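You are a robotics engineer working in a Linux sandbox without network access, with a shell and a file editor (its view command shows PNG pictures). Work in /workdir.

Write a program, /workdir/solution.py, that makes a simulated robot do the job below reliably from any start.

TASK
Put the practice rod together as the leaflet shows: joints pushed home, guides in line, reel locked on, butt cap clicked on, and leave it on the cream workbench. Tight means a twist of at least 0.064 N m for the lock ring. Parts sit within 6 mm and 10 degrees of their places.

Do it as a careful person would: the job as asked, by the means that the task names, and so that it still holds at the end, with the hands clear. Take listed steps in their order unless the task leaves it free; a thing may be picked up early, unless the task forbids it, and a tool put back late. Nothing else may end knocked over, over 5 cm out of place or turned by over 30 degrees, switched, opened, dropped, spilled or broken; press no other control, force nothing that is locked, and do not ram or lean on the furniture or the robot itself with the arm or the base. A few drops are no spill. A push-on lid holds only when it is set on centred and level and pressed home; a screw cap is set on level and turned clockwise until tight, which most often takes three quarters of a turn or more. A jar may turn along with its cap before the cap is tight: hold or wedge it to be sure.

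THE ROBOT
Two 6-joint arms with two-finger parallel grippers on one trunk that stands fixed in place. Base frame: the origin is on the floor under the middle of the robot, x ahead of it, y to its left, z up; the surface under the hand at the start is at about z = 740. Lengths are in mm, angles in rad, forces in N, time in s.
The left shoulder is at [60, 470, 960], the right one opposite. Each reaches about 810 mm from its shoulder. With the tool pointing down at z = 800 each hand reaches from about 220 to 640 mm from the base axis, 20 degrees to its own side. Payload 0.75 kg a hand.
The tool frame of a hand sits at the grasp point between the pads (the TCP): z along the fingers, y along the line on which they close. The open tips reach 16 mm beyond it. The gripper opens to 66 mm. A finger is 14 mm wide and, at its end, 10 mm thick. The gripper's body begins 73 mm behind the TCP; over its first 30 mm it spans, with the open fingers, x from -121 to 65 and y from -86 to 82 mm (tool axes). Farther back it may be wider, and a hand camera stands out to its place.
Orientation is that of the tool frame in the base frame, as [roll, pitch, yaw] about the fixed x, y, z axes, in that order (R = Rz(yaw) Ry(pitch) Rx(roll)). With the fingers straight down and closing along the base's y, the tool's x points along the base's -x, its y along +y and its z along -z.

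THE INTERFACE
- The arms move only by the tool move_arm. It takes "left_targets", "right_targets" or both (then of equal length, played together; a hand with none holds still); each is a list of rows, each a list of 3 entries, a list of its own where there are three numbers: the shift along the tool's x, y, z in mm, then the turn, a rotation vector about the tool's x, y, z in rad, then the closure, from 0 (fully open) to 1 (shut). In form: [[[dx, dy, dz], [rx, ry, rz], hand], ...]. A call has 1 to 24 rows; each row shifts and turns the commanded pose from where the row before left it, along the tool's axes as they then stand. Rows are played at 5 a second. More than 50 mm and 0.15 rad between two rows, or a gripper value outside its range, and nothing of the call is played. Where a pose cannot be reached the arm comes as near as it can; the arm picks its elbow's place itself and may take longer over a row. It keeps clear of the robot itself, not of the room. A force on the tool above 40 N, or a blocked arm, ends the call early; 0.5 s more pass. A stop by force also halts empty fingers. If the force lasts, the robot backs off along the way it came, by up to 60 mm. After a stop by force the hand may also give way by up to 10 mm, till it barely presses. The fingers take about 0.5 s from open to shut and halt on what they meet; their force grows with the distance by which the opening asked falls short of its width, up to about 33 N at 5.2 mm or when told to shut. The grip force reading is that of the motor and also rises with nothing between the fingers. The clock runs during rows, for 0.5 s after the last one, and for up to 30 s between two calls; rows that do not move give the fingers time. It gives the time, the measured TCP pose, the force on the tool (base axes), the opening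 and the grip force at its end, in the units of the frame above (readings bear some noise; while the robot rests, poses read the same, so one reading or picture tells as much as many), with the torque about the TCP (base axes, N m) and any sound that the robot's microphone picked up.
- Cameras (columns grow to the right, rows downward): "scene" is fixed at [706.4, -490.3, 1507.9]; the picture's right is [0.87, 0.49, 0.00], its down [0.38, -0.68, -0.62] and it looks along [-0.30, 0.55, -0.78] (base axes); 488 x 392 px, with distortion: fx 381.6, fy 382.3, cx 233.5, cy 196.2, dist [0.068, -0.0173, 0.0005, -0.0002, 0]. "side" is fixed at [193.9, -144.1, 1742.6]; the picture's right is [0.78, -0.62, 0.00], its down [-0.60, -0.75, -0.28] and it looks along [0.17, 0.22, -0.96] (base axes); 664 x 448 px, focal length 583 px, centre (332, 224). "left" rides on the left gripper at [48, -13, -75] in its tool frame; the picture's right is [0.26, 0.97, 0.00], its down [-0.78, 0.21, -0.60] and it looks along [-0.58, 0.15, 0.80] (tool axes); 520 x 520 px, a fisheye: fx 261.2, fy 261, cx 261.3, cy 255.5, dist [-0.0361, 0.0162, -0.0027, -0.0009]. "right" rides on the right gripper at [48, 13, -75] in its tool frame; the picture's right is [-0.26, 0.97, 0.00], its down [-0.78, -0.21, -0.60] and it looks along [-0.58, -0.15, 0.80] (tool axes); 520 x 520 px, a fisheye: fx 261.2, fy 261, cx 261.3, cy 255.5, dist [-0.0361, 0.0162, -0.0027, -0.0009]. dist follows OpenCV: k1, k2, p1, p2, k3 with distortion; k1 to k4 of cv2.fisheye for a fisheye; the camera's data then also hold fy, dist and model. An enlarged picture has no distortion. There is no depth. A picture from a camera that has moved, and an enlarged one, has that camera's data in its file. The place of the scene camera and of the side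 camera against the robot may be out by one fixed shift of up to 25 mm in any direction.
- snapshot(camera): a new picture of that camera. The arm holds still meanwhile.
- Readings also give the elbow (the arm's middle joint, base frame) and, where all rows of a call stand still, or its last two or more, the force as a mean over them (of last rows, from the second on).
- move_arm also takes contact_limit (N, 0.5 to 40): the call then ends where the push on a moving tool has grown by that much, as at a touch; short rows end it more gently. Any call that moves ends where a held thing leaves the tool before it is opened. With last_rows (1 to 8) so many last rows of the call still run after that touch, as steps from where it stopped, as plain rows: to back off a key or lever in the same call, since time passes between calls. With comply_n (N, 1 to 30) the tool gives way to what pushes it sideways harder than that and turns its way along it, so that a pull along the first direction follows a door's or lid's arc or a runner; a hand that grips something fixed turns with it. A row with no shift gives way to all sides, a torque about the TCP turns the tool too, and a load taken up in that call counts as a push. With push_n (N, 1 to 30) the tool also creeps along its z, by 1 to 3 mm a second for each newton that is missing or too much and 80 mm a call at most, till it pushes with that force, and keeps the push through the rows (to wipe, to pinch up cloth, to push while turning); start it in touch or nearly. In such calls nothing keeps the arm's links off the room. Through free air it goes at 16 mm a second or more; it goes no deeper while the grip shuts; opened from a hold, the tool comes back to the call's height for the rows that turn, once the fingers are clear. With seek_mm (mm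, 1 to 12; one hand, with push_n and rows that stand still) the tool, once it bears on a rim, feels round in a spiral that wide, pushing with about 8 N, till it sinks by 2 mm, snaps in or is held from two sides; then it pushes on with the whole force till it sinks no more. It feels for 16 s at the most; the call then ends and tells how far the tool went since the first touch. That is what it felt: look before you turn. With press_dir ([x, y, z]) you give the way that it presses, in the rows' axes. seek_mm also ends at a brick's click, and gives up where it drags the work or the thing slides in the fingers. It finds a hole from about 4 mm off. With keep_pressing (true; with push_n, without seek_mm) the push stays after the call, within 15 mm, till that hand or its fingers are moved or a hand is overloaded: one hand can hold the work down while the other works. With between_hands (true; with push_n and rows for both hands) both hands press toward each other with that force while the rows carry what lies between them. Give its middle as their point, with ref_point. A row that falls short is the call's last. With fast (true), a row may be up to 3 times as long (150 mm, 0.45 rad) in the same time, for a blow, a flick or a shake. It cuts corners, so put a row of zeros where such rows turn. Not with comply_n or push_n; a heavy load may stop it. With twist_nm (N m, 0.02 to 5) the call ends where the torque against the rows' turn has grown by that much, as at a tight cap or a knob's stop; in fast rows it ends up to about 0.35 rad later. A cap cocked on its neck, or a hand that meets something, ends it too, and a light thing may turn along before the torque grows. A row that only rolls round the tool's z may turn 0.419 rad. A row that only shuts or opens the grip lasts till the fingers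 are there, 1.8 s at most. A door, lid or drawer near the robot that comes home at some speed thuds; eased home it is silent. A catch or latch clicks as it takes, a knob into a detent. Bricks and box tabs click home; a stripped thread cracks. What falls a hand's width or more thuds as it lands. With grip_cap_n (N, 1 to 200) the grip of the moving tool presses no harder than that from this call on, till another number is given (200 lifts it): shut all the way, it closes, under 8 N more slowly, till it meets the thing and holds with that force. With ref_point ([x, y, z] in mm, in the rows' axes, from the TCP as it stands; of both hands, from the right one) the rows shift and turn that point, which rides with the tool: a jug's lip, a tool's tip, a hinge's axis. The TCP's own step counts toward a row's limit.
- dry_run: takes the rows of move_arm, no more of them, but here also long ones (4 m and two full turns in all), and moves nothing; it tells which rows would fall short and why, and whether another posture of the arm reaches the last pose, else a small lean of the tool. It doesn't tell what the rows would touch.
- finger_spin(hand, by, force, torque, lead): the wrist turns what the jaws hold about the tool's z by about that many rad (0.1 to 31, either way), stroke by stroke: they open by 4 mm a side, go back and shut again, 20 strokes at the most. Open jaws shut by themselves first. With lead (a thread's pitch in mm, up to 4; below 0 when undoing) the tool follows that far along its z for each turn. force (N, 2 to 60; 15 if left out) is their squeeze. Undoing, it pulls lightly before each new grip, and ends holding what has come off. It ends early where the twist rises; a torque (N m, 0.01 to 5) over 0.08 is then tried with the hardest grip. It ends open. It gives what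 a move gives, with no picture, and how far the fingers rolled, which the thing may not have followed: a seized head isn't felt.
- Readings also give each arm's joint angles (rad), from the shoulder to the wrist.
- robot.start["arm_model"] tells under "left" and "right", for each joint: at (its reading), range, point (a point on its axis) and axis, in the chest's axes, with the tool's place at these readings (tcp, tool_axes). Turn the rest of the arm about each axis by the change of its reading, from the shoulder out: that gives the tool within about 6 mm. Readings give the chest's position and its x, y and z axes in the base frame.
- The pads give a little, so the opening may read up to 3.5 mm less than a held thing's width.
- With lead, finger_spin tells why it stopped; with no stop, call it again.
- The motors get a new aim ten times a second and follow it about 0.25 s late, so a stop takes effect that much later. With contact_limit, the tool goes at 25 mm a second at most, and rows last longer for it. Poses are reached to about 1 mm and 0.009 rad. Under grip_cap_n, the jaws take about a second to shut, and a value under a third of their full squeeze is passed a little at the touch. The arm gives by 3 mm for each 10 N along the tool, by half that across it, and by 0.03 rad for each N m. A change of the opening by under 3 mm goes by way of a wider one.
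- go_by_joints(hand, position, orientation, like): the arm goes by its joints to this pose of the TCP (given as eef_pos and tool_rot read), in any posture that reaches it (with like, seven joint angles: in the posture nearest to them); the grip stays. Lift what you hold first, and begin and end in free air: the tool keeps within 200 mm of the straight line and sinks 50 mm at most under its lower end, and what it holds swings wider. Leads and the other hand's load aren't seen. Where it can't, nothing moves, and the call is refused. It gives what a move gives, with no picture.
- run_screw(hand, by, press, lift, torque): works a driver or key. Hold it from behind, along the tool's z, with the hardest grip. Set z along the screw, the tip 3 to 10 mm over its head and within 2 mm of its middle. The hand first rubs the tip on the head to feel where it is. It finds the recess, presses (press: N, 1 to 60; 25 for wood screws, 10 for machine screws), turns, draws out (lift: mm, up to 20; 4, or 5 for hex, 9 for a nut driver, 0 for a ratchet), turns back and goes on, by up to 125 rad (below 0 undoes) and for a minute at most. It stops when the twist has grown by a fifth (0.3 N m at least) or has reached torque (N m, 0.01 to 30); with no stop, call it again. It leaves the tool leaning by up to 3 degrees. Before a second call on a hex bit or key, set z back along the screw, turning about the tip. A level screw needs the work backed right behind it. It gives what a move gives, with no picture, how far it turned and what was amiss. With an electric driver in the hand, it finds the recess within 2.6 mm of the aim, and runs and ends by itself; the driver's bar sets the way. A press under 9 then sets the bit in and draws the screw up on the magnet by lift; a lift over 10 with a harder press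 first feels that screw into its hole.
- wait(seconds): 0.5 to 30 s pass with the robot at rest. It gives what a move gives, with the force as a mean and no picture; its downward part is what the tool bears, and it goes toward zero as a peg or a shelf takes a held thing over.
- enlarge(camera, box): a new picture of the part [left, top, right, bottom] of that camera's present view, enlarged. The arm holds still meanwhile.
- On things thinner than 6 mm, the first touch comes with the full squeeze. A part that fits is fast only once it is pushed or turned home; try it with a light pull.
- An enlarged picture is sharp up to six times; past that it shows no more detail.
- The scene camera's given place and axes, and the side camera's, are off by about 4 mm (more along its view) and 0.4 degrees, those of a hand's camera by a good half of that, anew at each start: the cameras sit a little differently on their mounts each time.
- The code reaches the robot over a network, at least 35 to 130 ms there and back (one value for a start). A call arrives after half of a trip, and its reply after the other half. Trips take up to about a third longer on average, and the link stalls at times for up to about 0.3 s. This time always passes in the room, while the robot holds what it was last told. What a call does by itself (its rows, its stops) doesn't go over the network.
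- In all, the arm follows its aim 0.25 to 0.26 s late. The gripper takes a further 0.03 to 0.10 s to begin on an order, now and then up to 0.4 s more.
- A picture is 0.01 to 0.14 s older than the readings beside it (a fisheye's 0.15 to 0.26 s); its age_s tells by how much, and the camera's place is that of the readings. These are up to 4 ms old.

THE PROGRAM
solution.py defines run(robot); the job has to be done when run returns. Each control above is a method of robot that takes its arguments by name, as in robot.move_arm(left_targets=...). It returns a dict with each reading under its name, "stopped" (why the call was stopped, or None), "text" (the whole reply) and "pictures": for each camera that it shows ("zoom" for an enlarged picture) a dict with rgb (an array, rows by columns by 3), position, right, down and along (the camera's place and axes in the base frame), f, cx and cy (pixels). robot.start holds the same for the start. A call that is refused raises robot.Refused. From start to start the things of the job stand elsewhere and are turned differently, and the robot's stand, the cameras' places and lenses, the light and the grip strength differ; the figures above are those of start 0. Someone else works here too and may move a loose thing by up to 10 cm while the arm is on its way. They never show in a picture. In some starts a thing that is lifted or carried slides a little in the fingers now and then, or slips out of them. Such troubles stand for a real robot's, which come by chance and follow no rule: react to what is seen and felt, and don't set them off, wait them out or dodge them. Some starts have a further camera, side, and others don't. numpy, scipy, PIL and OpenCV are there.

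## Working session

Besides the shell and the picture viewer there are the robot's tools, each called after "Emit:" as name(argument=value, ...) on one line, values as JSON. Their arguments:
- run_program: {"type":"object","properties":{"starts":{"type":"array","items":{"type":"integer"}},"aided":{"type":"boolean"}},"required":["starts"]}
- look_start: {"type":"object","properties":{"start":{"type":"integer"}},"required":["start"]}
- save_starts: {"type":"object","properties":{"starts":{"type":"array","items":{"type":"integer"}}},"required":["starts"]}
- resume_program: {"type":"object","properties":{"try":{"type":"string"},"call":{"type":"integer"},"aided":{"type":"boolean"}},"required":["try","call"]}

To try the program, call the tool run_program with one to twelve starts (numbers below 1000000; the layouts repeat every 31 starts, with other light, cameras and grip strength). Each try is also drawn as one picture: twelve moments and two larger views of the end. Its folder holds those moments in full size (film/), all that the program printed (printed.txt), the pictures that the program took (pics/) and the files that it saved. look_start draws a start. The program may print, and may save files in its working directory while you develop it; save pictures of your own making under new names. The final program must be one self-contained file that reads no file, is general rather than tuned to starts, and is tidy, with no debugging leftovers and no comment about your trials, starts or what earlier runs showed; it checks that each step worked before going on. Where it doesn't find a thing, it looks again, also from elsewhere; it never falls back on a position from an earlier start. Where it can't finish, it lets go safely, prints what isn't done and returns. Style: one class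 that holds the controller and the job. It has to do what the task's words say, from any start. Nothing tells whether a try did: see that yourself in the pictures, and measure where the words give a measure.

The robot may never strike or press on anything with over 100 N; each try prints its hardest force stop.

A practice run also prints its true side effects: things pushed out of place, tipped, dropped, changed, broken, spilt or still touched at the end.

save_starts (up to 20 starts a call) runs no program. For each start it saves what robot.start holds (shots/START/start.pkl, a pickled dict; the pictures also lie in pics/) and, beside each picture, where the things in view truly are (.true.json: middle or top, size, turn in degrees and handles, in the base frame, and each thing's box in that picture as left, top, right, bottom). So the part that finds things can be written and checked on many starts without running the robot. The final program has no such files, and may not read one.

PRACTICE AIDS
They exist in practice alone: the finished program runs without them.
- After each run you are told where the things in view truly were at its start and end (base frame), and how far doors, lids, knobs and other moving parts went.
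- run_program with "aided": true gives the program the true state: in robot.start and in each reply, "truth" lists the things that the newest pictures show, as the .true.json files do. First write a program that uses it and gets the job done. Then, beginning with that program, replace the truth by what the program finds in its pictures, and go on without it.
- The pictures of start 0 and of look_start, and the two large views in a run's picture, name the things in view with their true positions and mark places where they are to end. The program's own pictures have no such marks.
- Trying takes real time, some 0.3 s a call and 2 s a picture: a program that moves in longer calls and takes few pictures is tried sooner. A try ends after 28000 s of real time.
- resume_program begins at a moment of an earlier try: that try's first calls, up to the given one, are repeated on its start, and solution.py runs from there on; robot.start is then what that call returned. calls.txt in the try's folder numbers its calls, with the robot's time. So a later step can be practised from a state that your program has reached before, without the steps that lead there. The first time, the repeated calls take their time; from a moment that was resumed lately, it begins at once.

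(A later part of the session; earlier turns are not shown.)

```bash
cd /workdir; cat src/d_arm.py src/e_ctrl.py
```

```text
# ---------------------------------------------------------------- the arms

HANDS = ('left', 'right')
OTHER = {'left': 'right', 'right': 'left'}
SIDE = {'left': 1, 'right': -1}
SHOULDER = {h: np.array([60, 470 * SIDE[h], 960.0]) for h in HANDS}
SENSE = {h: np.array([-SIDE[h], 1, 1, -SIDE[h], 1, -SIDE[h]]) for h in HANDS}
UPPER, FORE, WRIST, KINK = 305.85, 300.0, 199.75, 0.19595
LIMITS = np.array([(-3.05, 3.05), (-1.81, 1.22), (0.04, 3.10), (-3.05, 3.05), (-1.83, 2.19), (-3.05, 3.05)])
WEIGHT = np.array([3, 3, 2.5, 1, 1, 0.6])
PAD = np.array([3.3, 0, 5.0])


def links(hand, q):
    """Elbow, wrist and tool pose at the joint angles q."""
    base = turn(2, q[0])
    elbow = SHOULDER[hand] + UPPER * (base @ turn(1, q[1] + KINK))[:, 2]
    fore = base @ turn(1, q[1] + q[2] - np.pi / 2)
    wrist = elbow + FORE * fore[:, 0]
    R = fore @ turn(0, q[3]) @ turn(1, q[4]) @ turn(0, q[5]) @ turn(1, np.pi / 2)
    return elbow, wrist, pose(R, wrist + WRIST * R[:, 2])


def forward(hand, q):
    return links(hand, q)[2]


def leeway(q):
    """How far each joint is from its limits, and the wrist from lying straight."""
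    return np.r_[np.minimum(q - LIMITS[:, 0], LIMITS[:, 1] - q), abs(q[4]) - 0.2]


def posture(hand, T, margin=0.0, bend=1):
    """The joint angles that put the tool at T, the wrist bent down (1) or up (-1); None if there are none."""
    w = T[:3, 3] - WRIST * T[:3, 2] - SHOULDER[hand]
    d = norm(w)
    if not 60 < d < UPPER + FORE - 2 - 100 * margin:
        return None
    q0 = np.arctan2(w[1], w[0])
    q1 = np.arccos(w[2] / d) - np.arccos((UPPER ** 2 + d * d - FORE ** 2) / (2 * UPPER * d)) - KINK
    q2 = np.pi + KINK - np.arccos((UPPER ** 2 + FORE ** 2 - d * d) / (2 * UPPER * FORE))
    M = (turn(2, q0) @ turn(1, q1 + q2 - np.pi / 2)).T @ T[:3, :3]
    q3, q4 = np.arctan2(bend * M[1, 2], -bend * M[2, 2]), bend * np.arccos(np.clip(M[0, 2], -1, 1))
    N = (turn(0, q3) @ turn(1, q4)).T @ M
    q = np.array([q0, q1, q2, q3, q4, np.arctan2(N[1, 0], -N[2, 0])])
    return q if leeway(q).min() > margin else None


def gap(A, B):
    """Shift and turn that lead from pose A to pose B, in the outer frame's axes."""
    return np.r_[B[:3, 3] - A[:3, 3], rotvec(B[:3, :3] @ A[:3, :3].T)]


def between(A, B, t):
    d = t * gap(A, B)
    return pose(rot(d[3:]) @ A[:3, :3], A[:3, 3] + d[:3])


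def grasp(part, s, way, facing, tilt=0.0, pad=PAD):
    """The tool pose that holds a rod part at s, reaching in along `way`.

    The hand's camera lies toward the butt (facing 1) or toward the tip (-1); the fingers
    lean that way by `tilt`.
    """
    R = axes_xz(facing * part[:3, 0], way) @ turn(1, tilt)
    return pose(R, at(part, s * X) - R @ pad)


CORE = {'reel': HUB + 4 * Y, 'ring': 15 * X, 'cap': 16 * X}
GRIP = pose(axes_xz(-Z, -X), (PAD[2] + 15) * Z)


def grasp_from_above(name, part, yaw, lean):
    """The tool pose that holds the lying reel, or the standing ring or cap."""
    R = axes_xz(turn(2, yaw) @ -part[:3, 2] * [1, 1, 0], -Z) @ turn(1, lean)
    return pose(R, at(part, CORE[name]) - R @ (PAD * [name == 'reel', 0, 1]))


def grips(name):
    """The ways to pick a part up, the best first: each gives the tool's pose from the part's."""
    leans = (0, 5, -5, 10, -10, 15, -15, 20, -20, 25, -25, 30, -30)
    if name in ORDER:
        places = {'red': [(78, 0), (78, 15)], 'yellow': [(78, 22)], 'butt': [(68, 20)]}.get(name, [(58, 20)])
        return [lambda T, s=s, tilt=tilt, lean=lean: grasp(T, s, rot(T[:3, 0] * lean * DEG) @ -Z, -1, tilt * DEG)
                for most in (leans, (35, -35, 40, -40)) for s, tilt in places for lean in most]
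    yaws = (0, 15, -15, 30, -30) if name == 'reel' else (0, 30, -30, 60, -60, 90, -90)
    return [lambda T, yaw=yaw, lean=lean: grasp_from_above(name, T, yaw * DEG, lean * DEG) for lean in leans for yaw in yaws]


def best_grip(hand, name, T):
    """The first way to pick a part up at T that a hand can reach, or None."""
    return next((grip for grip in grips(name)
                 if all(posture(hand, shift(0, 0, up) @ grip(T), 0.06) is not None for up in (0, 90))), None)


def centred(name, H):
    """A part's pose in the hand once the pads have pressed it into the plane between them."""
    core = CORE.get(name, at(inv(H), PAD) * X)
    axis = H[:3, int(name == 'reel')]
    return shift(0, -at(H, core)[1], 0) @ spin(np.cross(axis, axis * [1, 0, 1]), at(H, core)) @ H


def grip_roll(H):
    """From which side a hand holds a rod part: 0 with the guides turned away from it."""
    return np.arctan2(-H[2, 1], H[2, 2])


FINGER_BALLS = np.array([(3, side * y, z, r) for side in (-1, 1)
                         for y, z, r in ((2, 10, 7), (6, -3, 12), (12, -22, 18), (24, -48, 26))], float)
HAND_BALLS = np.array([(0, y, -88, 34 - abs(y) / 8) for y in (-62, -31, 0, 31, 62)] + [
    (50, -13, -80, 18), (-92, 0, -96, 33), (-50, 0, -105, 24), (0, 0, -125, 42), (0, 0, -162, 48)])
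ALONG_ARM = np.linspace(0, 1, 7)[:, None]


def at4(T, B):
    """Balls (x, y, z, radius), moved by T."""
    B = np.reshape(B, (-1, 4))
    return np.column_stack([at(T, B[:, :3]), B[:, 3]])


def hand_balls(hand, width):
    """Balls that cover the fingers (the first eight) and the rest of a hand, in the tool's frame."""
    return np.vstack([FINGER_BALLS + np.sign(FINGER_BALLS) * [0, width / 2, 0, 0], HAND_BALLS * [1, SIDE[hand], 1, 1]])


def balls(hand, q, width, load=()):
    """Balls that cover a hand, its arm, and what it holds."""
    elbow, wrist, T = links(hand, q)
    arm = np.vstack([np.r_[a, ra] + ALONG_ARM * np.r_[b - a, rb - ra]
                     for a, b, ra, rb in ((wrist, elbow, 48, 42), (elbow, SHOULDER[hand], 55, 60))])
    return at4(T, hand_balls(hand, width)), arm, at4(T, load)


def apart(a, b):
    """The least distance between two sets of balls."""
    if not len(a) or not len(b):
        return 1e3
    return (cdist(a[:, :3], b[:, :3]) - a[:, 3:] - b[:, 3]).min()


def room_clearance(B, room):
    """How far balls stay from the bench's things, the robot's deck and mast, the leaflet, the shelf and the next benches."""
    x, y, z, r = B.T
    deck = np.hypot(np.maximum(x - 195, 0), np.maximum(z - 832, 0))
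    mast = np.maximum(x - 120, 1400 - z)
    leaflet = np.maximum((room.back - x + 0.45 * (z - 740)) * 0.91, z - 1010)
    shelf = np.maximum(room.edge + 335 - x, 1660 - z)
    beside = np.maximum(np.minimum(room.left - y, y - room.right), z - 1020)
    return (np.min([z - 780, deck, mast, leaflet, shelf, beside, room.edge + 640 - x], 0) - r).min()


BULK = {**{name: np.array([(s, 0, 0, 9) for s in np.linspace(0, LENGTH, 11)]) for name in SECTIONS},
        'butt': np.array([(s, 0, 0, 12) for s in np.linspace(0, BUTT, 16)]),
        'reel': np.array([(0, 3, 43, 34), (-22, 0, 2, 10), (22, 0, 2, 10), (0, 22, 43, 22)], float),
        'ring': np.array([(8, 0, 0, 16.0)]), 'cap': np.array([(10, 0, 0, 15.0)])}


MOUNT = {'left': pose(rot([-0.5441, -0.4184, 1.2642]), [48, -13, -75.3]),
         'right': pose(rot([-0.4489, -0.582, 1.7593]), [48, 13, -75.3])}
DOWN = axes_xz(-X, -Z)
PARK = {h: pose(DOWN, [300, 380 * SIDE[h], 1020]) for h in HANDS}


class Setback(Exception):
    """A step did not work; it may be tried again."""


class RodBuilder:
    """The controller of both arms, and the job."""

    def __init__(self, robot):
        self.robot = robot
        self.joints, self.width = {}, {}
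        self.note(robot.start)
        self.aim, self.plan = dict(self.joints), dict(self.joints)
        self.offset = {h: np.zeros(6) for h in HANDS}
        self.lag = {h: np.array([[-3, -24, -9, -3, -3, -3], [3, 10, 6, 3, 3, 3]]) * 1e-3 for h in HANDS}
        self.trend = {h: np.zeros(6) for h in HANDS}
        self.closure = {h: 0.0 for h in HANDS}
        self.mount = dict(MOUNT)
        self.lens = robot.start['pictures']
        self.room = Bag(edge=200, back=540, left=620, right=-560)
        self.held = {h: None for h in HANDS}
        self.place = {}
        self.rod, self.fitted = ['red'], {}
        self.skew = np.eye(4)
        self.twist = 0.0

    # ------------------------------------------------------------- moving

    def note(self, reply):
        self.reply = reply
        for h in HANDS:
            self.joints[h] = np.delete(reply[h + '_joint angles'], 2) * SENSE[h]
            self.width[h] = reply[h + '_width']

    def angles(self, hand):
        return self.joints[hand] + self.offset[hand]

    def tool(self, hand):
        return forward(hand, self.angles(hand))

    def planned(self, hand):
        return forward(hand, self.plan[hand])

    def reach(self, hand, T, bend=None):
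        q = posture(hand, T, 0, bend or np.sign(self.plan[hand][4]))
        if q is None:
            raise Setback(f'the {hand} hand cannot reach {T[:3, 3].round()}')
        return q

    def path(self, hand, goal):
        """Joint angles on the way to given joint angles, or on the straight way to a pose."""
        if goal.ndim == 1:
            return np.linspace(self.plan[hand], goal, 25)
        way = [self.reach(hand, between(self.planned(hand), goal, t)) for t in np.linspace(0, 1, 25)[1:]]
        return np.array([self.plan[hand], *way])

    def rows(self, hand, way):
        """Rows that lead through the joint angles, each joint aimed ahead by what its friction holds it back."""
        rows, (low, high) = [], self.lag[hand]
        for q in way:
            self.trend[hand] = np.clip(self.trend[hand] + (q - self.plan[hand]) / 0.0015, -1, 1)
            aim = q - self.offset[hand] + (high + low + self.trend[hand] * (high - low)) / 2
            d = gap(forward(hand, self.aim[hand]), forward(hand, aim))
            aim = self.aim[hand] + (aim - self.aim[hand]) / max(1, norm(d[:3]) / 47, norm(d[3:]) / 0.143)
            step = inv(forward(hand, self.aim[hand])) @ forward(hand, aim)
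            rows.append([step[:3, 3].tolist(), rotvec(step[:3, :3]).tolist(), self.closure[hand]])
            self.aim[hand], self.plan[hand] = aim, q
        return rows

    def play(self, ways, rest=1, **options):
        """Leads the hands through joint angles, one set a row. Gives the reason of a stop, if any."""
        count = len(next(iter(ways.values()))) + rest
        ways = {h: np.vstack([way] + [way[-1]] * rest) for h, way in ways.items()}
        before = dict(self.joints)
        for i in range(0, count, 24):
            rows = {h + '_targets': self.rows(h, way[i:i + 24]) for h, way in ways.items()}
            self.note(self.robot.move_arm(**rows, **options))
            watch(self)
            astray = i + 24 >= count and any(abs(self.joints[h] - self.aim[h]).max() > 0.5 for h in ways)
            if self.reply['stopped'] or 'out of reach' in self.reply['text'] or astray:
                for h in ways:
                    self.aim[h], self.plan[h] = self.joints[h], self.angles(h)
                log('STOP', self.reply['stopped'] or 'fell short')
                return self.reply['stopped'] or 'fell short'
        for h in ways if not options else ():
            for k in np.flatnonzero((abs(self.joints[h] - before[h]) > 0.08) & (abs(self.trend[h]) == 1)):
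                side = int(self.trend[h][k] > 0)
                self.lag[h][side, k] += 0.3 * np.clip(self.aim[h][k] - self.joints[h][k] - self.lag[h][side, k], -0.01, 0.01)

    def move(self, goals, step=22, swing=0.1, rest=1, **options):
        """Moves one or both hands; a row covers about `step` mm and `swing` rad at most."""
        ways = {h: self.path(h, goal) for h, goal in goals.items()}
        count = 2
        for h, way in ways.items():
            poses = [forward(h, q) for q in way]
            d = np.array([gap(a, b) for a, b in zip(poses, poses[1:])])
            count = max(count, 24 * norm(d[:, :3]).max() / step, 24 * norm(d[:, 3:]).max() / swing,
                        24 * abs(np.diff(way, axis=0)).max() / 0.2)
        pace = np.ones(int(np.ceil(count))) if count < 6 else np.r_[0.3, 0.7, np.ones(int(count) - 1), 0.7, 0.3]
        t = 24 * np.cumsum(pace) / pace.sum()
        return self.play({h: np.column_stack([np.interp(t, range(25), c) for c in way.T]) for h, way in ways.items()},
                         rest, **options)

    def relax(self, *hands):
        """Takes the push out of the arms, where they stand."""
        for h in hands:
            self.plan[h], self.trend[h] = self.angles(h), np.zeros(6)
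        self.play({h: [self.plan[h]] for h in hands})

    def grip(self, hand, width, rows=3, **options):
        """Opens or shuts the fingers while the arm stands."""
        self.closure[hand] = float(np.clip(1 - width / 66, 0, 1))
        self.play({hand: [self.plan[hand]]}, rows - 1, **options)

    # ----------------------------------------------------------- planning

    def load(self, hand):
        """Balls that cover what a hand holds, in the tool's frame."""
        part = self.held[hand]
        if not part:
            return ()
        if part.name not in self.rod:
            return at4(part.H, BULK[part.name])
        k = self.rod.index(part.name)
        B = [at4(shift(PITCH * (i - k), 0, 0), BULK[name]) for i, name in enumerate(self.rod)]
        return at4(part.H, np.vstack(B + [at4(T, BULK[name]) for name, T in self.fitted.items()]))

    def clearance(self, hand, way):
        """For each of these joint angles: the room to the other arm, and to everything else.

        A long rod that is held by a thin section also lacks room where it leans far.
        """
        other, part = OTHER[hand], self.held[hand]
        still = np.vstack(balls(other, self.angles(other), self.width[other], self.load(other)))
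        width, carried, room = max(self.width[hand], 66 * (1 - self.closure[hand])), self.load(hand), []
        frail = part and part.name in self.rod and part.name != 'butt' and len(self.rod) > 2
        for q in way:
            body, arm, load = balls(hand, q, width, carried)
            moving = np.vstack([body, arm[:-3], load])
            upright = 200 * (unit(load[0] - load[10])[2] - 0.7) if frail else 1e3
            room.append((apart(moving, still), min(apart(load, arm), room_clearance(moving, self.room), upright)))
        return np.array(room)

    def route(self, hand, end):
        """Joint angles by which an arm gets through free air to `end`, or None."""
        start = self.plan[hand]
        ends = self.clearance(hand, (start, end))
        if ends[1, 0] < 0:
            return None
        stops, dice = [start, end], np.random.default_rng(2)

        def roomy(way):
            need = np.minimum(*[c - 3 + 25 * norm((way - q) * WEIGHT)[:, None] for c, q in zip(ends, (start, end))])
            return (self.clearance(hand, way) >= np.minimum(20, need)).all()

        @lru_cache(None)
        def free(i, k):
            way = np.linspace(stops[i], stops[k], int(norm((stops[k] - stops[i]) * WEIGHT) / 0.08) + 6)
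            return all(roomy(way[first::6]) for first in (3, 1, 4, 2, 0, 5))

        if free(0, 1):
            return stops
        for k in range(6000):
            q = start + dice.random() * (end - start) + dice.standard_normal(6) * dice.uniform(0.2, 1.6) / WEIGHT
            if k % 2:
                T = between(forward(hand, start), forward(hand, end), dice.random())
                T = shift(dice.normal(0, 110, 3)) @ spin(dice.normal(0, (0.15, 0.15, 1.2)), T[:3, 3]) @ T
                q = posture(hand, T, 0, np.sign(q[4]))
            if q is not None and leeway(q).min() > 0.1 and roomy(q[None]):
                stops.append(q)
                if len(stops) > 200:
                    break
        cost = cdist(stops * WEIGHT, stops * WEIGHT) + 0.5
        for _ in range(2000):
            onward, chain = dijkstra(cost, indices=1, return_predecessors=True)[1], [0]
            if onward[0] < 0:
                break
            while chain[-1] != 1:
                chain.append(onward[chain[-1]])
            blocked = next((leg for leg in zip(chain, chain[1:]) if not free(*sorted(leg))), None)
            if blocked is None:
                return [stops[i] for i in chain]
            cost[blocked] = cost[blocked[::-1]] = 0

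    def park(self, hand):
        """Takes a hand out of the way: an empty one to its own side, and a full one there without turning it."""
        bend = np.sign(self.plan[hand][4])
        for T in (PARK[hand], *[pose(turn(2, a * SIDE[hand]) @ self.planned(hand)[:3, :3], (x, 340 * SIDE[hand], z))
                                for a in (0, 0.6, 1.2) for x, z in ((330, 1020), (420, 1020), (420, 1150))])[bool(self.held[hand]):]:
            q = posture(hand, T, 0.08, bend if self.held[hand] else 1)
            if q is not None and self.clearance(hand, [q]).min() > 15:
                return self.travel(hand, q, False)

    def make_way(self, hand, needed):
        """Shifts a hand aside, by as little as frees the room that the balls `needed` take."""
        ways = unit([(x, y * SIDE[hand], z) for x in (0, -1) for y in (1, 0) for z in (0, 1)][:-2] + [Z - X])
        if apart(np.vstack(balls(hand, self.plan[hand], self.width[hand], self.load(hand))), needed) > 30:
            return
        for d in [far * way for far in (50, 100, 160, 230, 320) for way in ways]:
            q = posture(hand, shift(d) @ self.planned(hand), 0.08, np.sign(self.plan[hand][4]))
            if (q is not None and apart(np.vstack(balls(hand, q, self.width[hand], self.load(hand))), needed) > 40
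                    and self.clearance(hand, [q]).min() > 15):
                return self.travel(hand, q, False)
        self.park(hand)

    def travel(self, hand, goal, yielding=True):
        """Takes a hand through free air to a pose or to joint angles; the other arm makes way if it has to."""
        end = goal if goal.ndim == 1 else self.reach(hand, goal)
        if yielding:
            self.make_way(OTHER[hand], np.vstack(balls(hand, end, 66, self.load(hand))))
        route = self.route(hand, end)
        if route is None and yielding:
            log('making way (park) for', hand)
            self.park(OTHER[hand])
            route = self.route(hand, end)
        if route is None:
            raise Setback(f'there is no free way for the {hand} hand {self.clearance(hand, (self.plan[hand], end))}')
        log('travel', hand, len(route), self.clearance(hand, [route[0], end]).ravel().round())
        for q in route[1:]:
            if self.move({hand: q}, step=30, swing=0.08 if len(self.load(hand)) > 15 else 0.12):
                raise Setback(f'the {hand} hand was stopped on its way')

    def stage(self, scene, centre, toward):
        """Finds where in the air two hands best work together, and gives each hand's first posture there.

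        `scene(u)` gives each hand's poses in the rod's frame, and a cost, for a free number u. The point
        `centre` of the rod comes near the middle of the bench, and its butt end points about along `toward`.
        """
        loads = {h: self.load(h) for h in HANDS}

        def strain(hand, way):
            if any(q is None for q in way) or np.ptp(way, axis=0).max() > 1.5:
                return 1e6
            edge = np.min([leeway(q) for q in way], 0) - [0, 0, 0.3, 0, -0.15, 0, 0.1]
            d = way[0] - self.plan[hand]
            far = np.hypot(norm(d * WEIGHT), d[3] + d[5])
            return 60 * (np.maximum(0.35 - edge, 0) ** 2).sum() + max(0.2, len(loads[hand]) / 60) * far

        def trial(z):
            R = axes_xz(toward, -X) @ rot([0, 0.2 * z[3], 0.2 * z[4]]) @ turn(0, z[5] * 2)
            W = pose(R, [410, 0, 980] + z[:3] * [50, 70, 60]) @ shift(-centre, 0, 0)
            (poses, cost), ways = scene(z[6]), {}
            for h in poses:
                ways[h] = min(([posture(h, W @ T, 0.06, bend) for T in poses[h]] for bend in (1, -1)), key=partial(strain, h))
                cost += strain(h, ways[h]) + len(loads[h]) / 8 * (np.cross(W[:3, 0], Z) @ (W @ poses[h][0])[:3, 1]) ** 2
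            for k in (0, -1) if cost < 1e6 else ():
                (body_a, arm_a, load_a), (body_b, arm_b, load_b) = (balls(h, ways[h][k], 20, loads[h]) for h in poses)
                bodies = np.vstack([body_a, body_b, load_a, load_b])
                room = [room_clearance(np.vstack([bodies, arm_a[:-3], arm_b[:-3]]), self.room), apart(arm_a, arm_b),
                        apart(arm_a[1:], np.vstack([body_b, load_a, load_b])),
                        apart(arm_b[1:], np.vstack([body_a, load_a, load_b]))]
                cost += (np.maximum(40 - np.array(room), 0) ** 2).sum() / 150
            return Bag(z=z, u=z[6], cost=cost + 0.25 * z[:5] @ z[:5], **{h: way[0] for h, way in ways.items()})

        dice = np.random.default_rng(3)
        tried = [trial(z) for z in dice.standard_normal((500, 7))]
        for size in (0.4, 0.3, 0.2, 0.12, 0.08):
            tried = sorted(tried, key=lambda t: t.cost)[:5]
            tried += [trial(z) for near in tried for z in near.z + size * dice.standard_normal((14, 7))]
        best = min(tried, key=lambda t: t.cost)
        log('stage', best.cost, best.z, best.left, best.right)
        if best.cost > 60:
            raise Setback('there is no room for both hands')
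        return vars(best)

    # ------------------------------------------------------------- seeing

    def eye(self, hand):
        return self.tool(hand) @ self.mount[hand]

    def look(self, hand, points=None):
        """A picture from a hand's camera: the whole of it, or the part about some points."""
        if points is not None:
            uv = project(make_view(self.lens[hand], self.eye(hand)), np.array(points))
            half = max(44, np.ptp(uv, axis=0).max() / 2 + 12)
            if half < 130:
                u, v = np.clip((uv.min(0) + uv.max(0)) / 2, half, 520 - half)
                box = [float(x) for x in (u - half, v - half, u + half, v + half)]
                return make_view(self.robot.enlarge(camera=hand, box=box)['pictures']['zoom'], self.eye(hand))
        return make_view(self.robot.snapshot(camera=hand)['pictures'][hand], self.eye(hand))

    def screens(self):
        return [(self.tool(h), fingers(self.width[h])) for h in HANDS]

    def find_mount(self, hand):
        """Learns how the camera sits on the hand from where it sees the fingers."""
        view = self.look(hand)
        view.T = MOUNT[hand]
        seen = fit(view, finger_outline(self.width[hand]), np.eye(4), shift(view.T[:3, 3]), (2.8, 2.2, 3.2, 0.2, 0.2, 0.2))
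        self.mount[hand] = inv(seen.T) @ MOUNT[hand]
        return seen.edges > 0.75

    def sight_poses(self, hand, target, count):
        """Postures that show a target and together tell the most about the joints' zero errors."""
        dice, choices, screen = np.random.default_rng(1), [], fingers(40)
        while len(choices) < 80:
            R = turn(1, dice.uniform(-1.5, 0.4)) @ turn(0, dice.uniform(-0.5, 0.5)) @ DOWN @ turn(2, dice.uniform(-2, 2))
            T = pose(R, dice.uniform((260, -170, 900), (480, 170, 1040)) + Y * max(0, SIDE[hand]) * 160)
            view, q = Bag(**{**vars(make_view({**self.lens[hand], 'rgb': 0})), 'T': T @ self.mount[hand]}), posture(hand, T, 0.15)
            if (q is not None and abs(q[3]) < 2.2 and unit(view.T[:3, 3] - target)[2] > 0.45
                    and norm(project(view, target) - view.c) < 160 and self.clearance(hand, [q]).min() > 25
                    and not any(hides(f, self.mount[hand][:3, 3], at(inv(T), [target]))[0] for f in screen)):
                choices.append(q)
        known, chosen = np.eye(6) * 1e-2, []
        gains = [np.column_stack([gap(forward(hand, q), forward(hand, q + d)) * [1, 1, 1, 200, 200, 200]
                                  for d in np.eye(6) * 1e-3]) for q in choices]
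        for _ in range(count):
            i = max(range(len(choices)), key=lambda i: np.linalg.slogdet(known + gains[i].T @ gains[i])[1])
            known += gains[i].T @ gains[i]
            gains.pop(i)
            chosen.append(choices.pop(i))
        return sorted(chosen, key=lambda q: q[5])

    def find_offsets(self, shape, T, views=6):
        """Learns the joints' zero errors by looking at one standing thing from many postures."""
        seen = []
        corners = [(x, y, 0) for x in (-110, 110) for y in (-85, 85)]
        for hand in HANDS:
            for q in self.sight_poses(hand, T[:3, 3], views):
                self.travel(hand, q)
                view = self.look(hand, at(T, corners))
                found = fit(view, shape, T, view.T, (8, 8, 8, 3, 3, 3), self.screens(), step=4)
                found = fit(view, shape, found.T, found.T, (4, 4, 4, 3, 3, 3), self.screens(), step=4)
                log('cal', hand, q, found.edges, found.colour, gap(T, found.T) * S6, view=view, shape=shape, T=found.T)
                if found.edges > 0.5:
                    seen.append((hand, self.joints[hand], inv(self.tool(hand)) @ found.T))
            self.travel(hand, self.reach(hand, PARK[hand], 1))
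        dump('cal', (seen, T))

        def misfit(x):
            place = pose(turn(2, x[14]) @ T[:3, :3], T[:3, 3] + [x[12], x[13], 0])
            errors = [gap(forward(h, q + x[6 * HANDS.index(h):][:6]), place @ inv(M)) / [1.5, 1.5, 1.5, .007, .007, .007]
                      for h, q, M in seen]
            return np.concatenate(errors + [x[:12] / np.tile([0.015, 0.015, 0.015, 0.04, 0.04, 0.04], 2)])

        best = least_squares(misfit, np.zeros(15), loss='soft_l1', f_scale=2, x_scale='jac')
        log('offsets', best.x[:12] / DEG, best.x[12:] / [1, 1, DEG], 'rms', best.fun[:-12].std())
        self.offset = {'left': best.x[:6], 'right': best.x[6:12]}
        self.plan = {h: self.plan[h] + self.offset[h] for h in HANDS}
        return pose(turn(2, best.x[14]) @ T[:3, :3], T[:3, 3] + [*best.x[12:14], 0])
```

```bash
cd /workdir; cat src/f_job.py src/g_fit.py
```

```text
    # ------------------------------------------------------------ holding

    def carried(self, hand):
        return self.tool(hand) @ self.held[hand].H

    def shape(self, name, neighbours=1):
        """A part together with its neighbours in the rod, and with what is fitted to it."""
        if name not in self.rod:
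            return SHAPES[name]
        k = self.rod.index(name)
        parts = {other: shift(PITCH * (i - k), 0, 0) for i, other in enumerate(self.rod) if abs(i - k) <= neighbours}
        return [solid for other, T in {**parts, **self.fitted}.items() for solid in placed(SHAPES[other], T)]

    def see(self, hand, name, T, spread, frame, enough=0.65):
        """Looks at a part that is expected at T, and gives its pose. The doubt widens till it is met well."""
        view, shape, best = self.look(hand), self.shape(name), None
        for wider in (1, 2.2, 4):
            found = fit(view, shape, T, frame, np.multiply(spread, wider), self.screens())
            log('see', hand, name, found.edges, found.colour, int(found.count), gap(frame, found.T @ inv(T) @ frame) * S6,
                view=view, shape=shape, T=found.T)
            found.merit = (found.edges + 0.2 * found.colour) * (found.count > 15) - 0.01 * wider
            best = found if best is None or found.merit > best.merit else best
            if best.merit > 0.75:
                break
        if best.merit < enough:
            raise Setback(f'the {name} part is not where it was')
        return best.T

    def grip_frame(self, hand):
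        """The axes about which a held part can slide and swing between the pads."""
        T = self.tool(hand)
        x = (self.carried(hand) if self.held[hand].name in ORDER else T)[:3, 0]
        return pose(axes_xz(x, T[:3, 2]), at(T, PAD))

    def play_in_grip(self, hand):
        """By how much a held part usually shifts and turns along the axes of the grip."""
        return np.array((1, 0.4, 1.5, 0.1, 2, 0.5) if self.held[hand].name in ORDER else (1, 0.4, 1, 0.7, 1.5, 0.7))

    def check_hold(self, hand):
        """Sees how a part lies in the fingers now."""
        part = self.held[hand]
        if self.width[hand] < 0.8:
            raise Setback(f'the {part.name} part is not in the {hand} hand')
        part.H = centred(part.name, part.H)
        T = self.see(hand, part.name, self.carried(hand), (2, 0.8, 2, 2, 2, 0.7), self.grip_frame(hand), 0.5)
        part.H = inv(self.tool(hand)) @ T
        log('   held at', at(inv(part.H), PAD), 'dir', part.H[:3, 0], 'g', grip_roll(part.H) / DEG, 'w', self.width[hand])

    def pick(self, hand, name):
        """Lifts a part off the bench, by the first of its grips that the hand can reach."""
        T = self.place[name]
        grip = best_grip(hand, name, T)
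        if grip is None:
            raise Setback(f'the {hand} hand cannot reach the {name} part')
        opening, hover = {'butt': (42, 22), 'reel': (66, 34), 'ring': (44, 22), 'cap': (44, 22)}.get(name, (28, 22))
        core = at(inv(T) @ grip(T), PAD) * X if name in ORDER else CORE[name]
        turns = np.array({'reel': (1, 12, 1), 'ring': (0.01, 1, 1), 'cap': (0.01, 1, 1)}.get(name, (4, 1.5, 1.5)))
        self.closure[hand] = 0.0
        self.travel(hand, self.reach(hand, shift(0, 0, 72) @ grip(T), 1))
        T = self.see(hand, name, T, (5, 5, 5, *turns), T @ shift(core))
        self.closure[hand] = 1 - opening / 66
        self.move({hand: shift(0, 0, hover) @ grip(T)}, step=10)
        for attempt in range(3):
            T = self.place[name] = self.see(hand, name, T, (2, 2, 2, *turns / 2.5), T @ shift(core))
            off = (grip(T) - self.tool(hand))[:3, 3]
            log('   off', off)
            if abs(off[:2] @ self.tool(hand)[:2, 1]) < (1 if name == 'reel' else 3):
                break
            self.move({hand: shift(0.8 * off * [1, 1, 0]) @ self.planned(hand)}, step=4)
        self.move({hand: shift(0, 0, off[2]) @ self.planned(hand) if name == 'reel' else grip(T)}, step=6)
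        H = inv(self.tool(hand)) @ T
        log('   before closing', at(H, core))
        self.grip(hand, 0, 4)
        self.held[hand] = Bag(name=name, H=centred(name, H))
        self.move({hand: shift(0, 0, 25) @ self.planned(hand)}, step=8, rest=0)
        self.move({hand: shift(0, 0, 65) @ self.planned(hand)})
        self.check_hold(hand)

    def hand_over(self, giver, name, s, roll, play=8, side=1):
        """The other hand takes the upright rod by a part, at s, with its camera toward the butt (side 1) or the tip."""
        taker, part = OTHER[giver], self.held[giver]
        tilt, opening = 15 if side > 0 else 5, 50 if name == 'butt' else 40
        onward = shift(PITCH * (ORDER.index(name) - ORDER.index(part.name)), 0, 0)

        def grip_at(T, u):
            return grasp(T, s, T[:3, :3] @ turn(0, (roll + play * u) * DEG) @ Z, side, tilt * DEG)

        def scene(u):
            G, H = grip_at(np.eye(4), u), inv(part.H @ onward)
            close = apart(*[at4(T, hand_balls(h, 20))[8:] for h, T in ((giver, H), (taker, G))])
            return {giver: [H, H @ shift(0, 0, -60), H], taker: [G @ shift(0, 0, -45), G]}, u * u + (max(0, 15 - close) / 3) ** 2

        staged = self.stage(scene, (s + at(inv(part.H @ onward), PAD)[0]) / 2, -Z)
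        self.travel(giver, staged[giver])
        self.check_hold(giver)
        self.closure[taker] = 1 - opening / 66
        T, u = self.carried(giver) @ onward, staged['u']
        self.travel(taker, self.reach(taker, grip_at(T, u) @ shift(0, 0, -45), np.sign(staged[taker][4])), False)
        T = self.see(taker, name, T, (4, 4, 4, 3, 2, 2), T @ shift(s, 0, 0))
        self.move({taker: grip_at(T, u) @ shift(0, 0, -16)}, step=8)
        T = self.see(taker, name, T, (2, 2, 2, 2, 1, 1), T @ shift(s, 0, 0))
        self.move({taker: grip_at(T, u)}, step=5)
        H = inv(self.tool(taker)) @ T
        log('   before closing', at(inv(H), PAD), 'g', grip_roll(H) / DEG)
        self.grip(taker, 0, 4)
        if self.width[taker] < 0.8:
            raise Setback(f'the {taker} hand missed the rod')
        self.held[taker] = Bag(name=name, H=centred(name, H))
        self.relax(giver, taker)
        self.let_go(giver)
        self.check_hold(taker)

    def let_go(self, hand, back=60):
        self.grip(hand, min(66, self.width[hand] + 26))
        self.held[hand] = None
        self.move({hand: self.planned(hand) @ shift(0, 0, -back)}, step=12)

    # ------------------------------------------------------------ joining

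    def relate(self, holder, points, doubt, eyes=HANDS):
        """Sees two held parts together, and learns by what skew the worker's pose differs from its reading."""
        worker = OTHER[holder]
        skew = {holder: np.eye(4), worker: self.skew}
        shape = {h: self.shape(self.held[h].name, 0) for h in HANDS}
        place = {h: skew[h] @ self.carried(h) for h in HANDS}
        frame = {h: skew[h] @ self.grip_frame(h) for h in HANDS}
        points = np.vstack([at(place[holder], points[0]), at(place[worker], points[1])])
        views = {h: self.look(h, at(inv(skew[h]), points)) for h in eyes}
        for h in eyes:
            views[h].T = skew[h] @ views[h].T
        hands = [(skew[h] @ self.tool(h), fingers(self.width[h])) for h in HANDS]
        screens = {h: hands + [(place[OTHER[h]], shape[OTHER[h]])] for h in HANDS}
        slide = {h: nudger(frame[h], np.multiply(self.play_in_grip(h), h in eyes)) for h in HANDS}

        def sighting(eye, h):
            def poses(z):
                z = np.pad(z, ((0, 0), (0, 18 - z.shape[1])))
                M = slide[h](z[:, 6:12] if h == holder else z[:, 12:]) @ T[h]
                return M if h == eye else arm(z[:, :6]) @ M if h == worker else inv(arm(z[:, :6])) @ M

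            return views[eye], shape[h], poses, screens[h]

        for wider in (1, 3):
            T = {**place, **{h: fit(views[h], shape[h], place[h], frame[h], 0.7 * wider * self.play_in_grip(h), screens[h], 1.2).T
                             for h in eyes}}
            arm = nudger(shift(points.mean(0)), np.array([1, 1, 1, 0.4, 0.4, 0.4]) * doubt * wider)
            own, other = [sighting(h, h) for h in eyes], [sighting(h, OTHER[h]) for h in eyes]
            z, found = polish(own + other, np.r_[hunt(other, 1.2), np.zeros(12)], 1.2)
            log('relate', np.array([f.edges for f in found]), [int(f.count) for f in found])
            for i, h in enumerate(eyes): log(view=views[h], shape=shape[h], T=found[i].T, more=[(shape[OTHER[h]], found[i + len(eyes)].T)])
            met = [f.edges * (f.count > 8) for f in found]
            if min(met) > 0.4 and np.mean(met) > 0.62:
                for h, f in zip(eyes, found):
                    self.held[h].H = inv(skew[h] @ self.tool(h)) @ f.T
                self.skew = arm(z[None, :6])[0] @ self.skew
                return views
        raise Setback('the two parts are not seen together')

    def relation(self, holder):
        """The pose of the worker's part in the frame of the holder's."""
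        return inv(self.carried(holder)) @ self.skew @ self.carried(OTHER[holder])

    def sight_joint(self, holder, doubt=1):
        """Sees how spigot and ferrule stand to each other, with the roll taken from the dots."""
        worker = OTHER[holder]
        view = self.relate(holder, ([168 * X], [34 * X]), doubt)[holder]
        for h, s, T, slide in ((holder, 173.4, self.carried(holder), 2), (worker, 29.8, self.skew @ self.carried(worker), 6)):
            dot = find_dot(view, self.held[h].name, T, s, slide)
            if dot is not None:
                self.held[h].H = self.held[h].H @ pose(turn(0, dot[1]))
                if h == worker and T[:3, 0] @ (T[:3, 3] - at(self.carried(holder), 190 * X)) < 0:
                    self.skew = shift(dot[0] * T[:3, 0]) @ self.skew
        M = self.relation(holder)
        log('   joint', M[:3, 3] - LENGTH * X, rotvec(M[:3, :3]) / DEG)
        return M

    def aimed(self, holder, goal, share=1.0):
        """The worker's pose that takes its part, by a share of the way, to `goal` in the frame of the holder's part."""
        A, M = inv(self.skew) @ self.carried(holder), self.relation(holder)
        return A @ between(M, goal, share) @ inv(M) @ inv(A) @ self.planned(OTHER[holder])

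    def onward(self, holder, d):
        """The worker's planned pose, shifted by d in the axes of the holder's part."""
        return shift((inv(self.skew) @ self.carried(holder))[:3, :3] @ d) @ self.planned(OTHER[holder])

    def line_up(self, holder, goal, run_up, sight, doubt, tip=0):
        """Brings the worker's part to `goal`, till `sight()` finds it there within `doubt` (mm and degrees).

        Friction makes a joint's place depend on its way there, so each joint always comes from the side
        from which it comes on the stroke that follows: from `run_up`.
        """
        worker, sides = OTHER[holder], None
        for attempt in range(10):
            G = self.aimed(holder, goal, 0.75 if attempt else 1)
            q = self.reach(worker, G)
            back = self.reach(worker, self.onward(holder, run_up) @ inv(self.planned(worker)) @ G) - q
            sides = np.sign(back) if sides is None else sides
            self.move({worker: q + sides * np.maximum(abs(back), 0.012)}, step=8, rest=0)
            self.move({worker: q}, step=5)
            error = gap(goal @ shift(tip, 0, 0), sight() @ shift(tip, 0, 0)) * [1, 1, 1, 1 / DEG, 1 / DEG, 1 / DEG]
            if norm(error / doubt) < 1 + 0.08 * attempt:
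                return
        raise Setback(f'the {self.held[worker].name} part does not come into line')

    def approach(self, holder, staged, waiting, near):
        """Takes the holder to its stage, and the worker's part by way of a waiting pose to `near`, in the rod's frame."""
        worker = OTHER[holder]
        self.travel(holder, staged[holder])
        self.check_hold(holder)
        self.travel(worker, self.reach(worker, self.carried(holder) @ waiting, np.sign(staged[worker][4])), False)
        self.check_hold(worker)
        self.skew = np.eye(4)
        self.move({worker: self.carried(holder) @ near @ inv(self.held[worker].H)}, step=8)

    def join(self, holder):
        """Pushes the spigot of the worker's part home in the ferrule of the holder's, dots in line."""
        worker = OTHER[holder]
        a, b = self.held[holder], self.held[worker]
        poses = {holder: [inv(a.H), inv(a.H) @ shift(0, 0, -70), shift(6, 0, 0) @ inv(a.H)],
                 worker: [shift(LENGTH + 45, 0, 0) @ inv(b.H), shift(PITCH - 12, 0, 0) @ inv(b.H)]}
        self.approach(holder, self.stage(lambda u: (poses, u * u), LENGTH, -Z), poses[worker][0], shift(LENGTH + 11, 0, 0))
        self.sight_joint(holder, 4)

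        def in_line(s):
            return pose(turn(0, -0.6 * self.twist), s * X)

        for attempt in range(4):
            self.line_up(holder, in_line(LENGTH + 4.5), 13 * X, lambda: self.sight_joint(holder), (4, 1.3, 1.3, 4, 3, 3))
            before = self.plan[worker]
            self.move({worker: self.onward(holder, (LENGTH - 7 - self.relation(holder)[0, 3]) * X)}, step=3)
            M = self.sight_joint(holder)
            if norm(M[1:3, 3]) < 1.5 and M[0, 3] < LENGTH - 2.5:
                break
            log('MISSED')
            self.move({worker: before}, step=5)
            self.sight_joint(holder, 1.5)
        else:
            raise Setback(f'the {b.name} spigot does not find its ferrule')
        for depth in (14, 15.5, 17, 17.5):
            self.move({worker: self.aimed(holder, in_line(LENGTH - depth), 0.9)}, step=3)
            if abs(gap(self.sight_joint(holder), in_line(0))[3]) < 2.2 * DEG:
                break
        for extra in (7, 11, 15):
            home = self.onward(holder, (PITCH - extra - self.relation(holder)[0, 3]) * X)
            self.move({worker: home, holder: shift(0.4 * extra * self.carried(holder)[:3, 0]) @ self.planned(holder)}, step=4)
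            state(self, 'pushed')
            self.relax(holder, worker)
            M = self.sight_joint(holder, 1.5)
            if M[0, 3] < PITCH + 1.2:
                self.rod.append(b.name)
                self.twist += rotvec(M[:3, :3])[0]
                self.let_go(holder)
                return
        raise Setback(f'the {b.name} spigot does not go home')

    # ------------------------------------------------------ reel, ring, cap

    def heard_click(self):
        return any(word in self.reply['text'].partition('heard')[2] for word in ('snap', 'click'))

    def sight_reel(self, doubt=1):
        self.relate('left', ([150 * X, 250 * X + 80 * Z], [-TOE * X, TOE * X]), doubt)
        M = self.relation('left')
        log('   reel', gap(SEATED, M) * S6, 'toe', at(M, -TOE * X) - at(SEATED, -TOE * X))
        return M

    def fit_reel(self):
        """Lays the reel's foot on the seat of the upright rod, and slides its toe under the hood till it clicks."""
        butt, reel = self.held['left'], self.held['right']
        poses = {'left': [inv(butt.H)],
                 'right': [shift(20, 0, 35) @ SEATED @ inv(reel.H), shift(-15, 0, -5) @ SEATED @ inv(reel.H),
                           SEATED @ inv(reel.H) @ shift(0, 0, -70)]}
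        self.approach('left', self.stage(lambda u: (poses, u * u), 190, -Z), poses['right'][0], shift(16, 0, 12) @ SEATED)
        self.sight_reel(4)
        for aside in (0.6, 1.5, -0.6, 0.6, 2.4, -1.6):
            self.line_up('left', shift(9, aside, 1) @ SEATED, 13 * X + 3 * Z, self.sight_reel, (4, 0.8, 1.5, 2.5, 1.5, 3), -TOE)
            before, clicked = self.plan['right'], False
            self.move({'right': self.onward('left', (SEATED[0, 3] - self.relation('left')[0, 3]) * X - 3 * Z)}, step=3)
            for push in range(8):
                clicked |= self.heard_click()
                short = self.sight_reel(1.3)[0, 3] - SEATED[0, 3]
                if clicked or push > 1 and short > 5:
                    break
                self.move({'right': self.onward('left', -5 * X - Z * (push < 1))}, step=3)
            if clicked or short < 1.2:
                self.relax(*HANDS)
                if abs(self.sight_reel(1.5)[0, 3] - SEATED[0, 3]) < 1.8:
                    self.fitted['reel'] = SEATED
                    self.let_go('right', 55)
                    return
            log('REEL BLOCKED')
            self.move({'right': before}, step=5)
            self.sight_reel(1.5)
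        raise Setback('the reel does not click under the hood')

    def sight_end(self, doubt=1):
        self.relate('left', ([235 * X, BUTT * X], AROUND), doubt, ['right'])
        M = self.relation('left')
        log('   end', M[:3, 3], 'dir', M[1:3, 0] / DEG)
        return M

    def coaxial(self, s):
        """The right hand's ring or cap on the rod's axis, its mouth at s, rolled as it is."""
        return pose(axes_xz(X, self.relation('left')[:3, 2]), s * X)

    def thread_on(self):
        """Leads the ring or the cap over the end of the butt."""
        butt, part = self.held['left'], self.held['right']

        def scene(u):
            grips = ((325, part.H), (245, part.H), (240, GRIP if part.name == 'ring' else part.H))
            return {'left': [inv(butt.H)], 'right': [pose(turn(0, 2 * u), s * X) @ inv(H) for s, H in grips]}, 0

        staged = self.stage(scene, 230, unit([0, -1, -0.3]))
        self.approach('left', staged, scene(staged['u'])[0]['right'][0], pose(turn(0, 2 * staged['u']), 300 * X))
        self.sight_end(4)
        for attempt in range(4):
            self.line_up('left', self.coaxial(BUTT + 6), 13 * X, self.sight_end, (4, 1.2, 1.2, 90, 2.5, 2.5))
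            before = self.plan['right']
            self.move({'right': self.onward('left', (BUTT - 10 - self.relation('left')[0, 3]) * X)}, step=3)
            M = self.sight_end()
            if M[0, 3] < BUTT - 3.5 and norm(M[1:3, 3]) < 3:
                return
            log('END MISSED')
            self.move({'right': before}, step=5)
            self.sight_end(1.5)
        raise Setback(f'the {part.name} does not go over the end of the butt')

    def roll(self, hand, by, step, **options):
        """Rolls a hand about its own axis. Tells whether that was stopped."""
        count = int(np.ceil(abs(by) / step))
        row = [[0, 0, 0], [0, 0, by / count], self.closure[hand]]
        self.note(self.robot.move_arm(**{hand + '_targets': [row] * count}, **options))
        self.aim[hand], self.plan[hand] = (q + by * np.eye(6)[5] for q in (self.aim[hand], self.plan[hand]))
        log('   roll', by, self.joints[hand][5], bool(self.reply['stopped']), 'Mz %.3f' % (self.reply[hand + '_moment'] @ self.tool(hand)[:3, 2]))
        return bool(self.reply['stopped'])

    def sight_ring(self, doubt=1):
        """Sees how far the ring has run down the thread, and where the rod stands from the right hand."""
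        T, ring, seat = inv(self.skew) @ self.carried('left'), self.fitted['ring'], SHAPES['butt'][:1]
        frame, screens = T @ ring, self.screens()
        view = self.look('right', at(frame, np.vstack([AROUND, 35 * X, -20 * X])))
        spread = np.array([2.5, 2.5, 2.5, 0.01, 1.5, 1.5]) * doubt
        seen = first_good(fit(view, seat + placed(SHAPES['ring'], ring), T, frame, spread * wider, screens, 1.2) for wider in (1, 2, 4))
        if seen.edges < 0.6:
            log('   ring?', seen.edges, view=view, shape=seat + placed(SHAPES['ring'], ring), T=seen.T)
            raise Setback('the ring is not seen on the rod')
        moved, slid = nudger(seen.T @ ring, (1, 1, 1, 0.01, 0.5, 0.5)), nudger(np.eye(4), (1.5, 0, 0, 0, 0, 0))
        z, found = polish([(view, seat, lambda z: moved(z[:, :6]) @ seen.T, screens + [(seen.T @ ring, SHAPES['ring'])]),
                           (view, SHAPES['ring'], lambda z: moved(z[:, :6]) @ seen.T @ ring @ slid(z[:, [6] * 6]),
                            screens + [(seen.T, seat)])], np.zeros(7), 1.2)
        self.skew = self.carried('left') @ inv(found[0].T)
        self.fitted['ring'] = shift(np.clip(ring[0, 3] + 1.5 * z[6], LOCKED - 0.5, THREAD + 1), 0, 0)
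        log('   ring', ring[0, 3], ring[0, 3] + 1.5 * z[6], seen.edges, found[0].edges, found[1].edges, view=view, shape=seat, T=found[0].T, more=[(SHAPES['ring'], found[1].T)])
        return found[1].T

    def face_ring(self, distance=0, doubt=1):
        """Brings the right wrist in line with the ring on the rod."""
        for attempt in range(5):
            ring, tool = self.sight_ring(1 if attempt else doubt), self.tool('right')
            goal = pose(axes_xz(ring[:3, 0], -tool[:3, 0]), at(ring, distance * X)) @ inv(GRIP)
            off = gap(tool, goal)
            log('   off', off * S6)
            if norm(off[:3]) > 2 or norm(off[3:]) > 4 * DEG:
                self.move({'right': between(tool, goal, 0.85) @ inv(tool) @ self.planned('right')}, step=5, swing=0.05)
            if norm(off[:3]) < 4 and norm(off[3:]) < 6 * DEG:
                return
        raise Setback('the right hand does not come in line with the ring')

    def regrip_ring(self):
        """Rolls the open fingers back, and takes the ring anew."""
        self.face_ring()
        self.roll('right', -2.5 - self.plan['right'][5], 0.4)
        self.face_ring()
        self.grip('right', 0, 4)

    def turn_ring(self, by, step):
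        """Turns the ring on. Tells whether the twist grew, or the rod began to turn along."""
        before, butt = self.joints['right'][5], self.held['left']
        stiff = self.roll('right', by, step, twist_nm=0.1)
        self.fitted['ring'] = shift(max(LOCKED, self.fitted['ring'][0, 3] - LEAD * (self.joints['right'][5] - before)), 0, 0)
        H = butt.H
        self.check_hold('left')
        along = wrap(grip_roll(H) - grip_roll(butt.H))
        butt.H = H @ pose(turn(0, along))
        return stiff or abs(along) > 0.3 * min(by, 1)

    def release_ring(self):
        self.grip('right', 44, 4)
        if abs(self.aim['right'] - self.joints['right'])[5] > 0.04:
            self.aim['right'][5], self.plan['right'][5] = self.joints['right'][5], self.angles('right')[5]

    def fit_ring(self):
        """Screws the ring over the heel of the reel's foot, till the wrist twice feels it tight."""
        if 'ring' not in self.fitted:
            self.thread_on()
            for s in (258, THREAD - 2, THREAD - 5):
                self.move({'right': self.aimed('left', self.coaxial(s), 0.9)}, step=4)
                if self.sight_end()[0, 3] < THREAD + 1.2:
                    break
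            self.move({'right': self.aimed('left', shift(-3, 0, 0) @ self.relation('left') @ pose(turn(0, -0.5)))}, step=4)
            self.held['right'], self.fitted['ring'] = None, shift(THREAD, 0, 0)
            self.release_ring()
        stiff = False
        for stroke in range(14):
            self.regrip_ring()
            again, left = stiff, (self.fitted['ring'][0, 3] - LOCKED) / LEAD
            if again and left < 6:
                stiff = self.turn_ring(0.6, 0.025)
            else:
                stiff = self.turn_ring(4.8, 0.2) if left > 8.5 else any(self.turn_ring(0.9, 0.1) for _ in range(6))
            self.release_ring()
            if again and stiff and left < 6:
                self.fitted['ring'] = shift(LOCKED, 0, 0)
                return self.let_go('right', 60)
        raise Setback('the lock ring does not get tight')

    def fit_cap(self):
        """Presses the cap on till it clicks."""
        self.thread_on()
        for push in range(9):
            self.move({'right': self.onward('left', -4 * X), 'left': shift(2 * self.carried('left')[:3, 0]) @ self.planned('left')}, step=3)
            if self.heard_click():
                break
        clicked = self.heard_click()
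        self.relax(*HANDS)
        if not clicked or self.sight_end(2)[0, 3] > CAPPED + 3:
            raise Setback('the cap does not click on')
        self.fitted['cap'] = shift(CAPPED, 0, 0)
        self.let_go('right', 50)

    def lay_down(self, T):
        """The right hand lays the rod on the bench, its butt section at T."""
        self.check_hold('right')
        self.make_way('left', at4(T @ inv(self.held['right'].H), self.load('right')))
        above = shift(0, 0, 95) @ T @ spin(-0.04 * Z, 100 * X)
        self.travel('right', self.reach('right', above @ inv(self.held['right'].H), 1))
        for up in (35, 0):
            self.check_hold('right')
            self.move({'right': shift(0, 0, up - 3) @ T @ inv(self.held['right'].H)}, step=6, swing=0.02)
        state(self, 'down', ['right'])
        self.check_hold('right')
        T = self.carried('right')
        self.grip('right', 50, 4)
        self.held['right'] = None
        self.move({'right': shift(0, 0, 70) @ self.planned('right')}, step=10)
        return self.see('right', 'butt', T, (4, 4, 4, 8, 1, 1), T @ shift(140, 0, 0))
```

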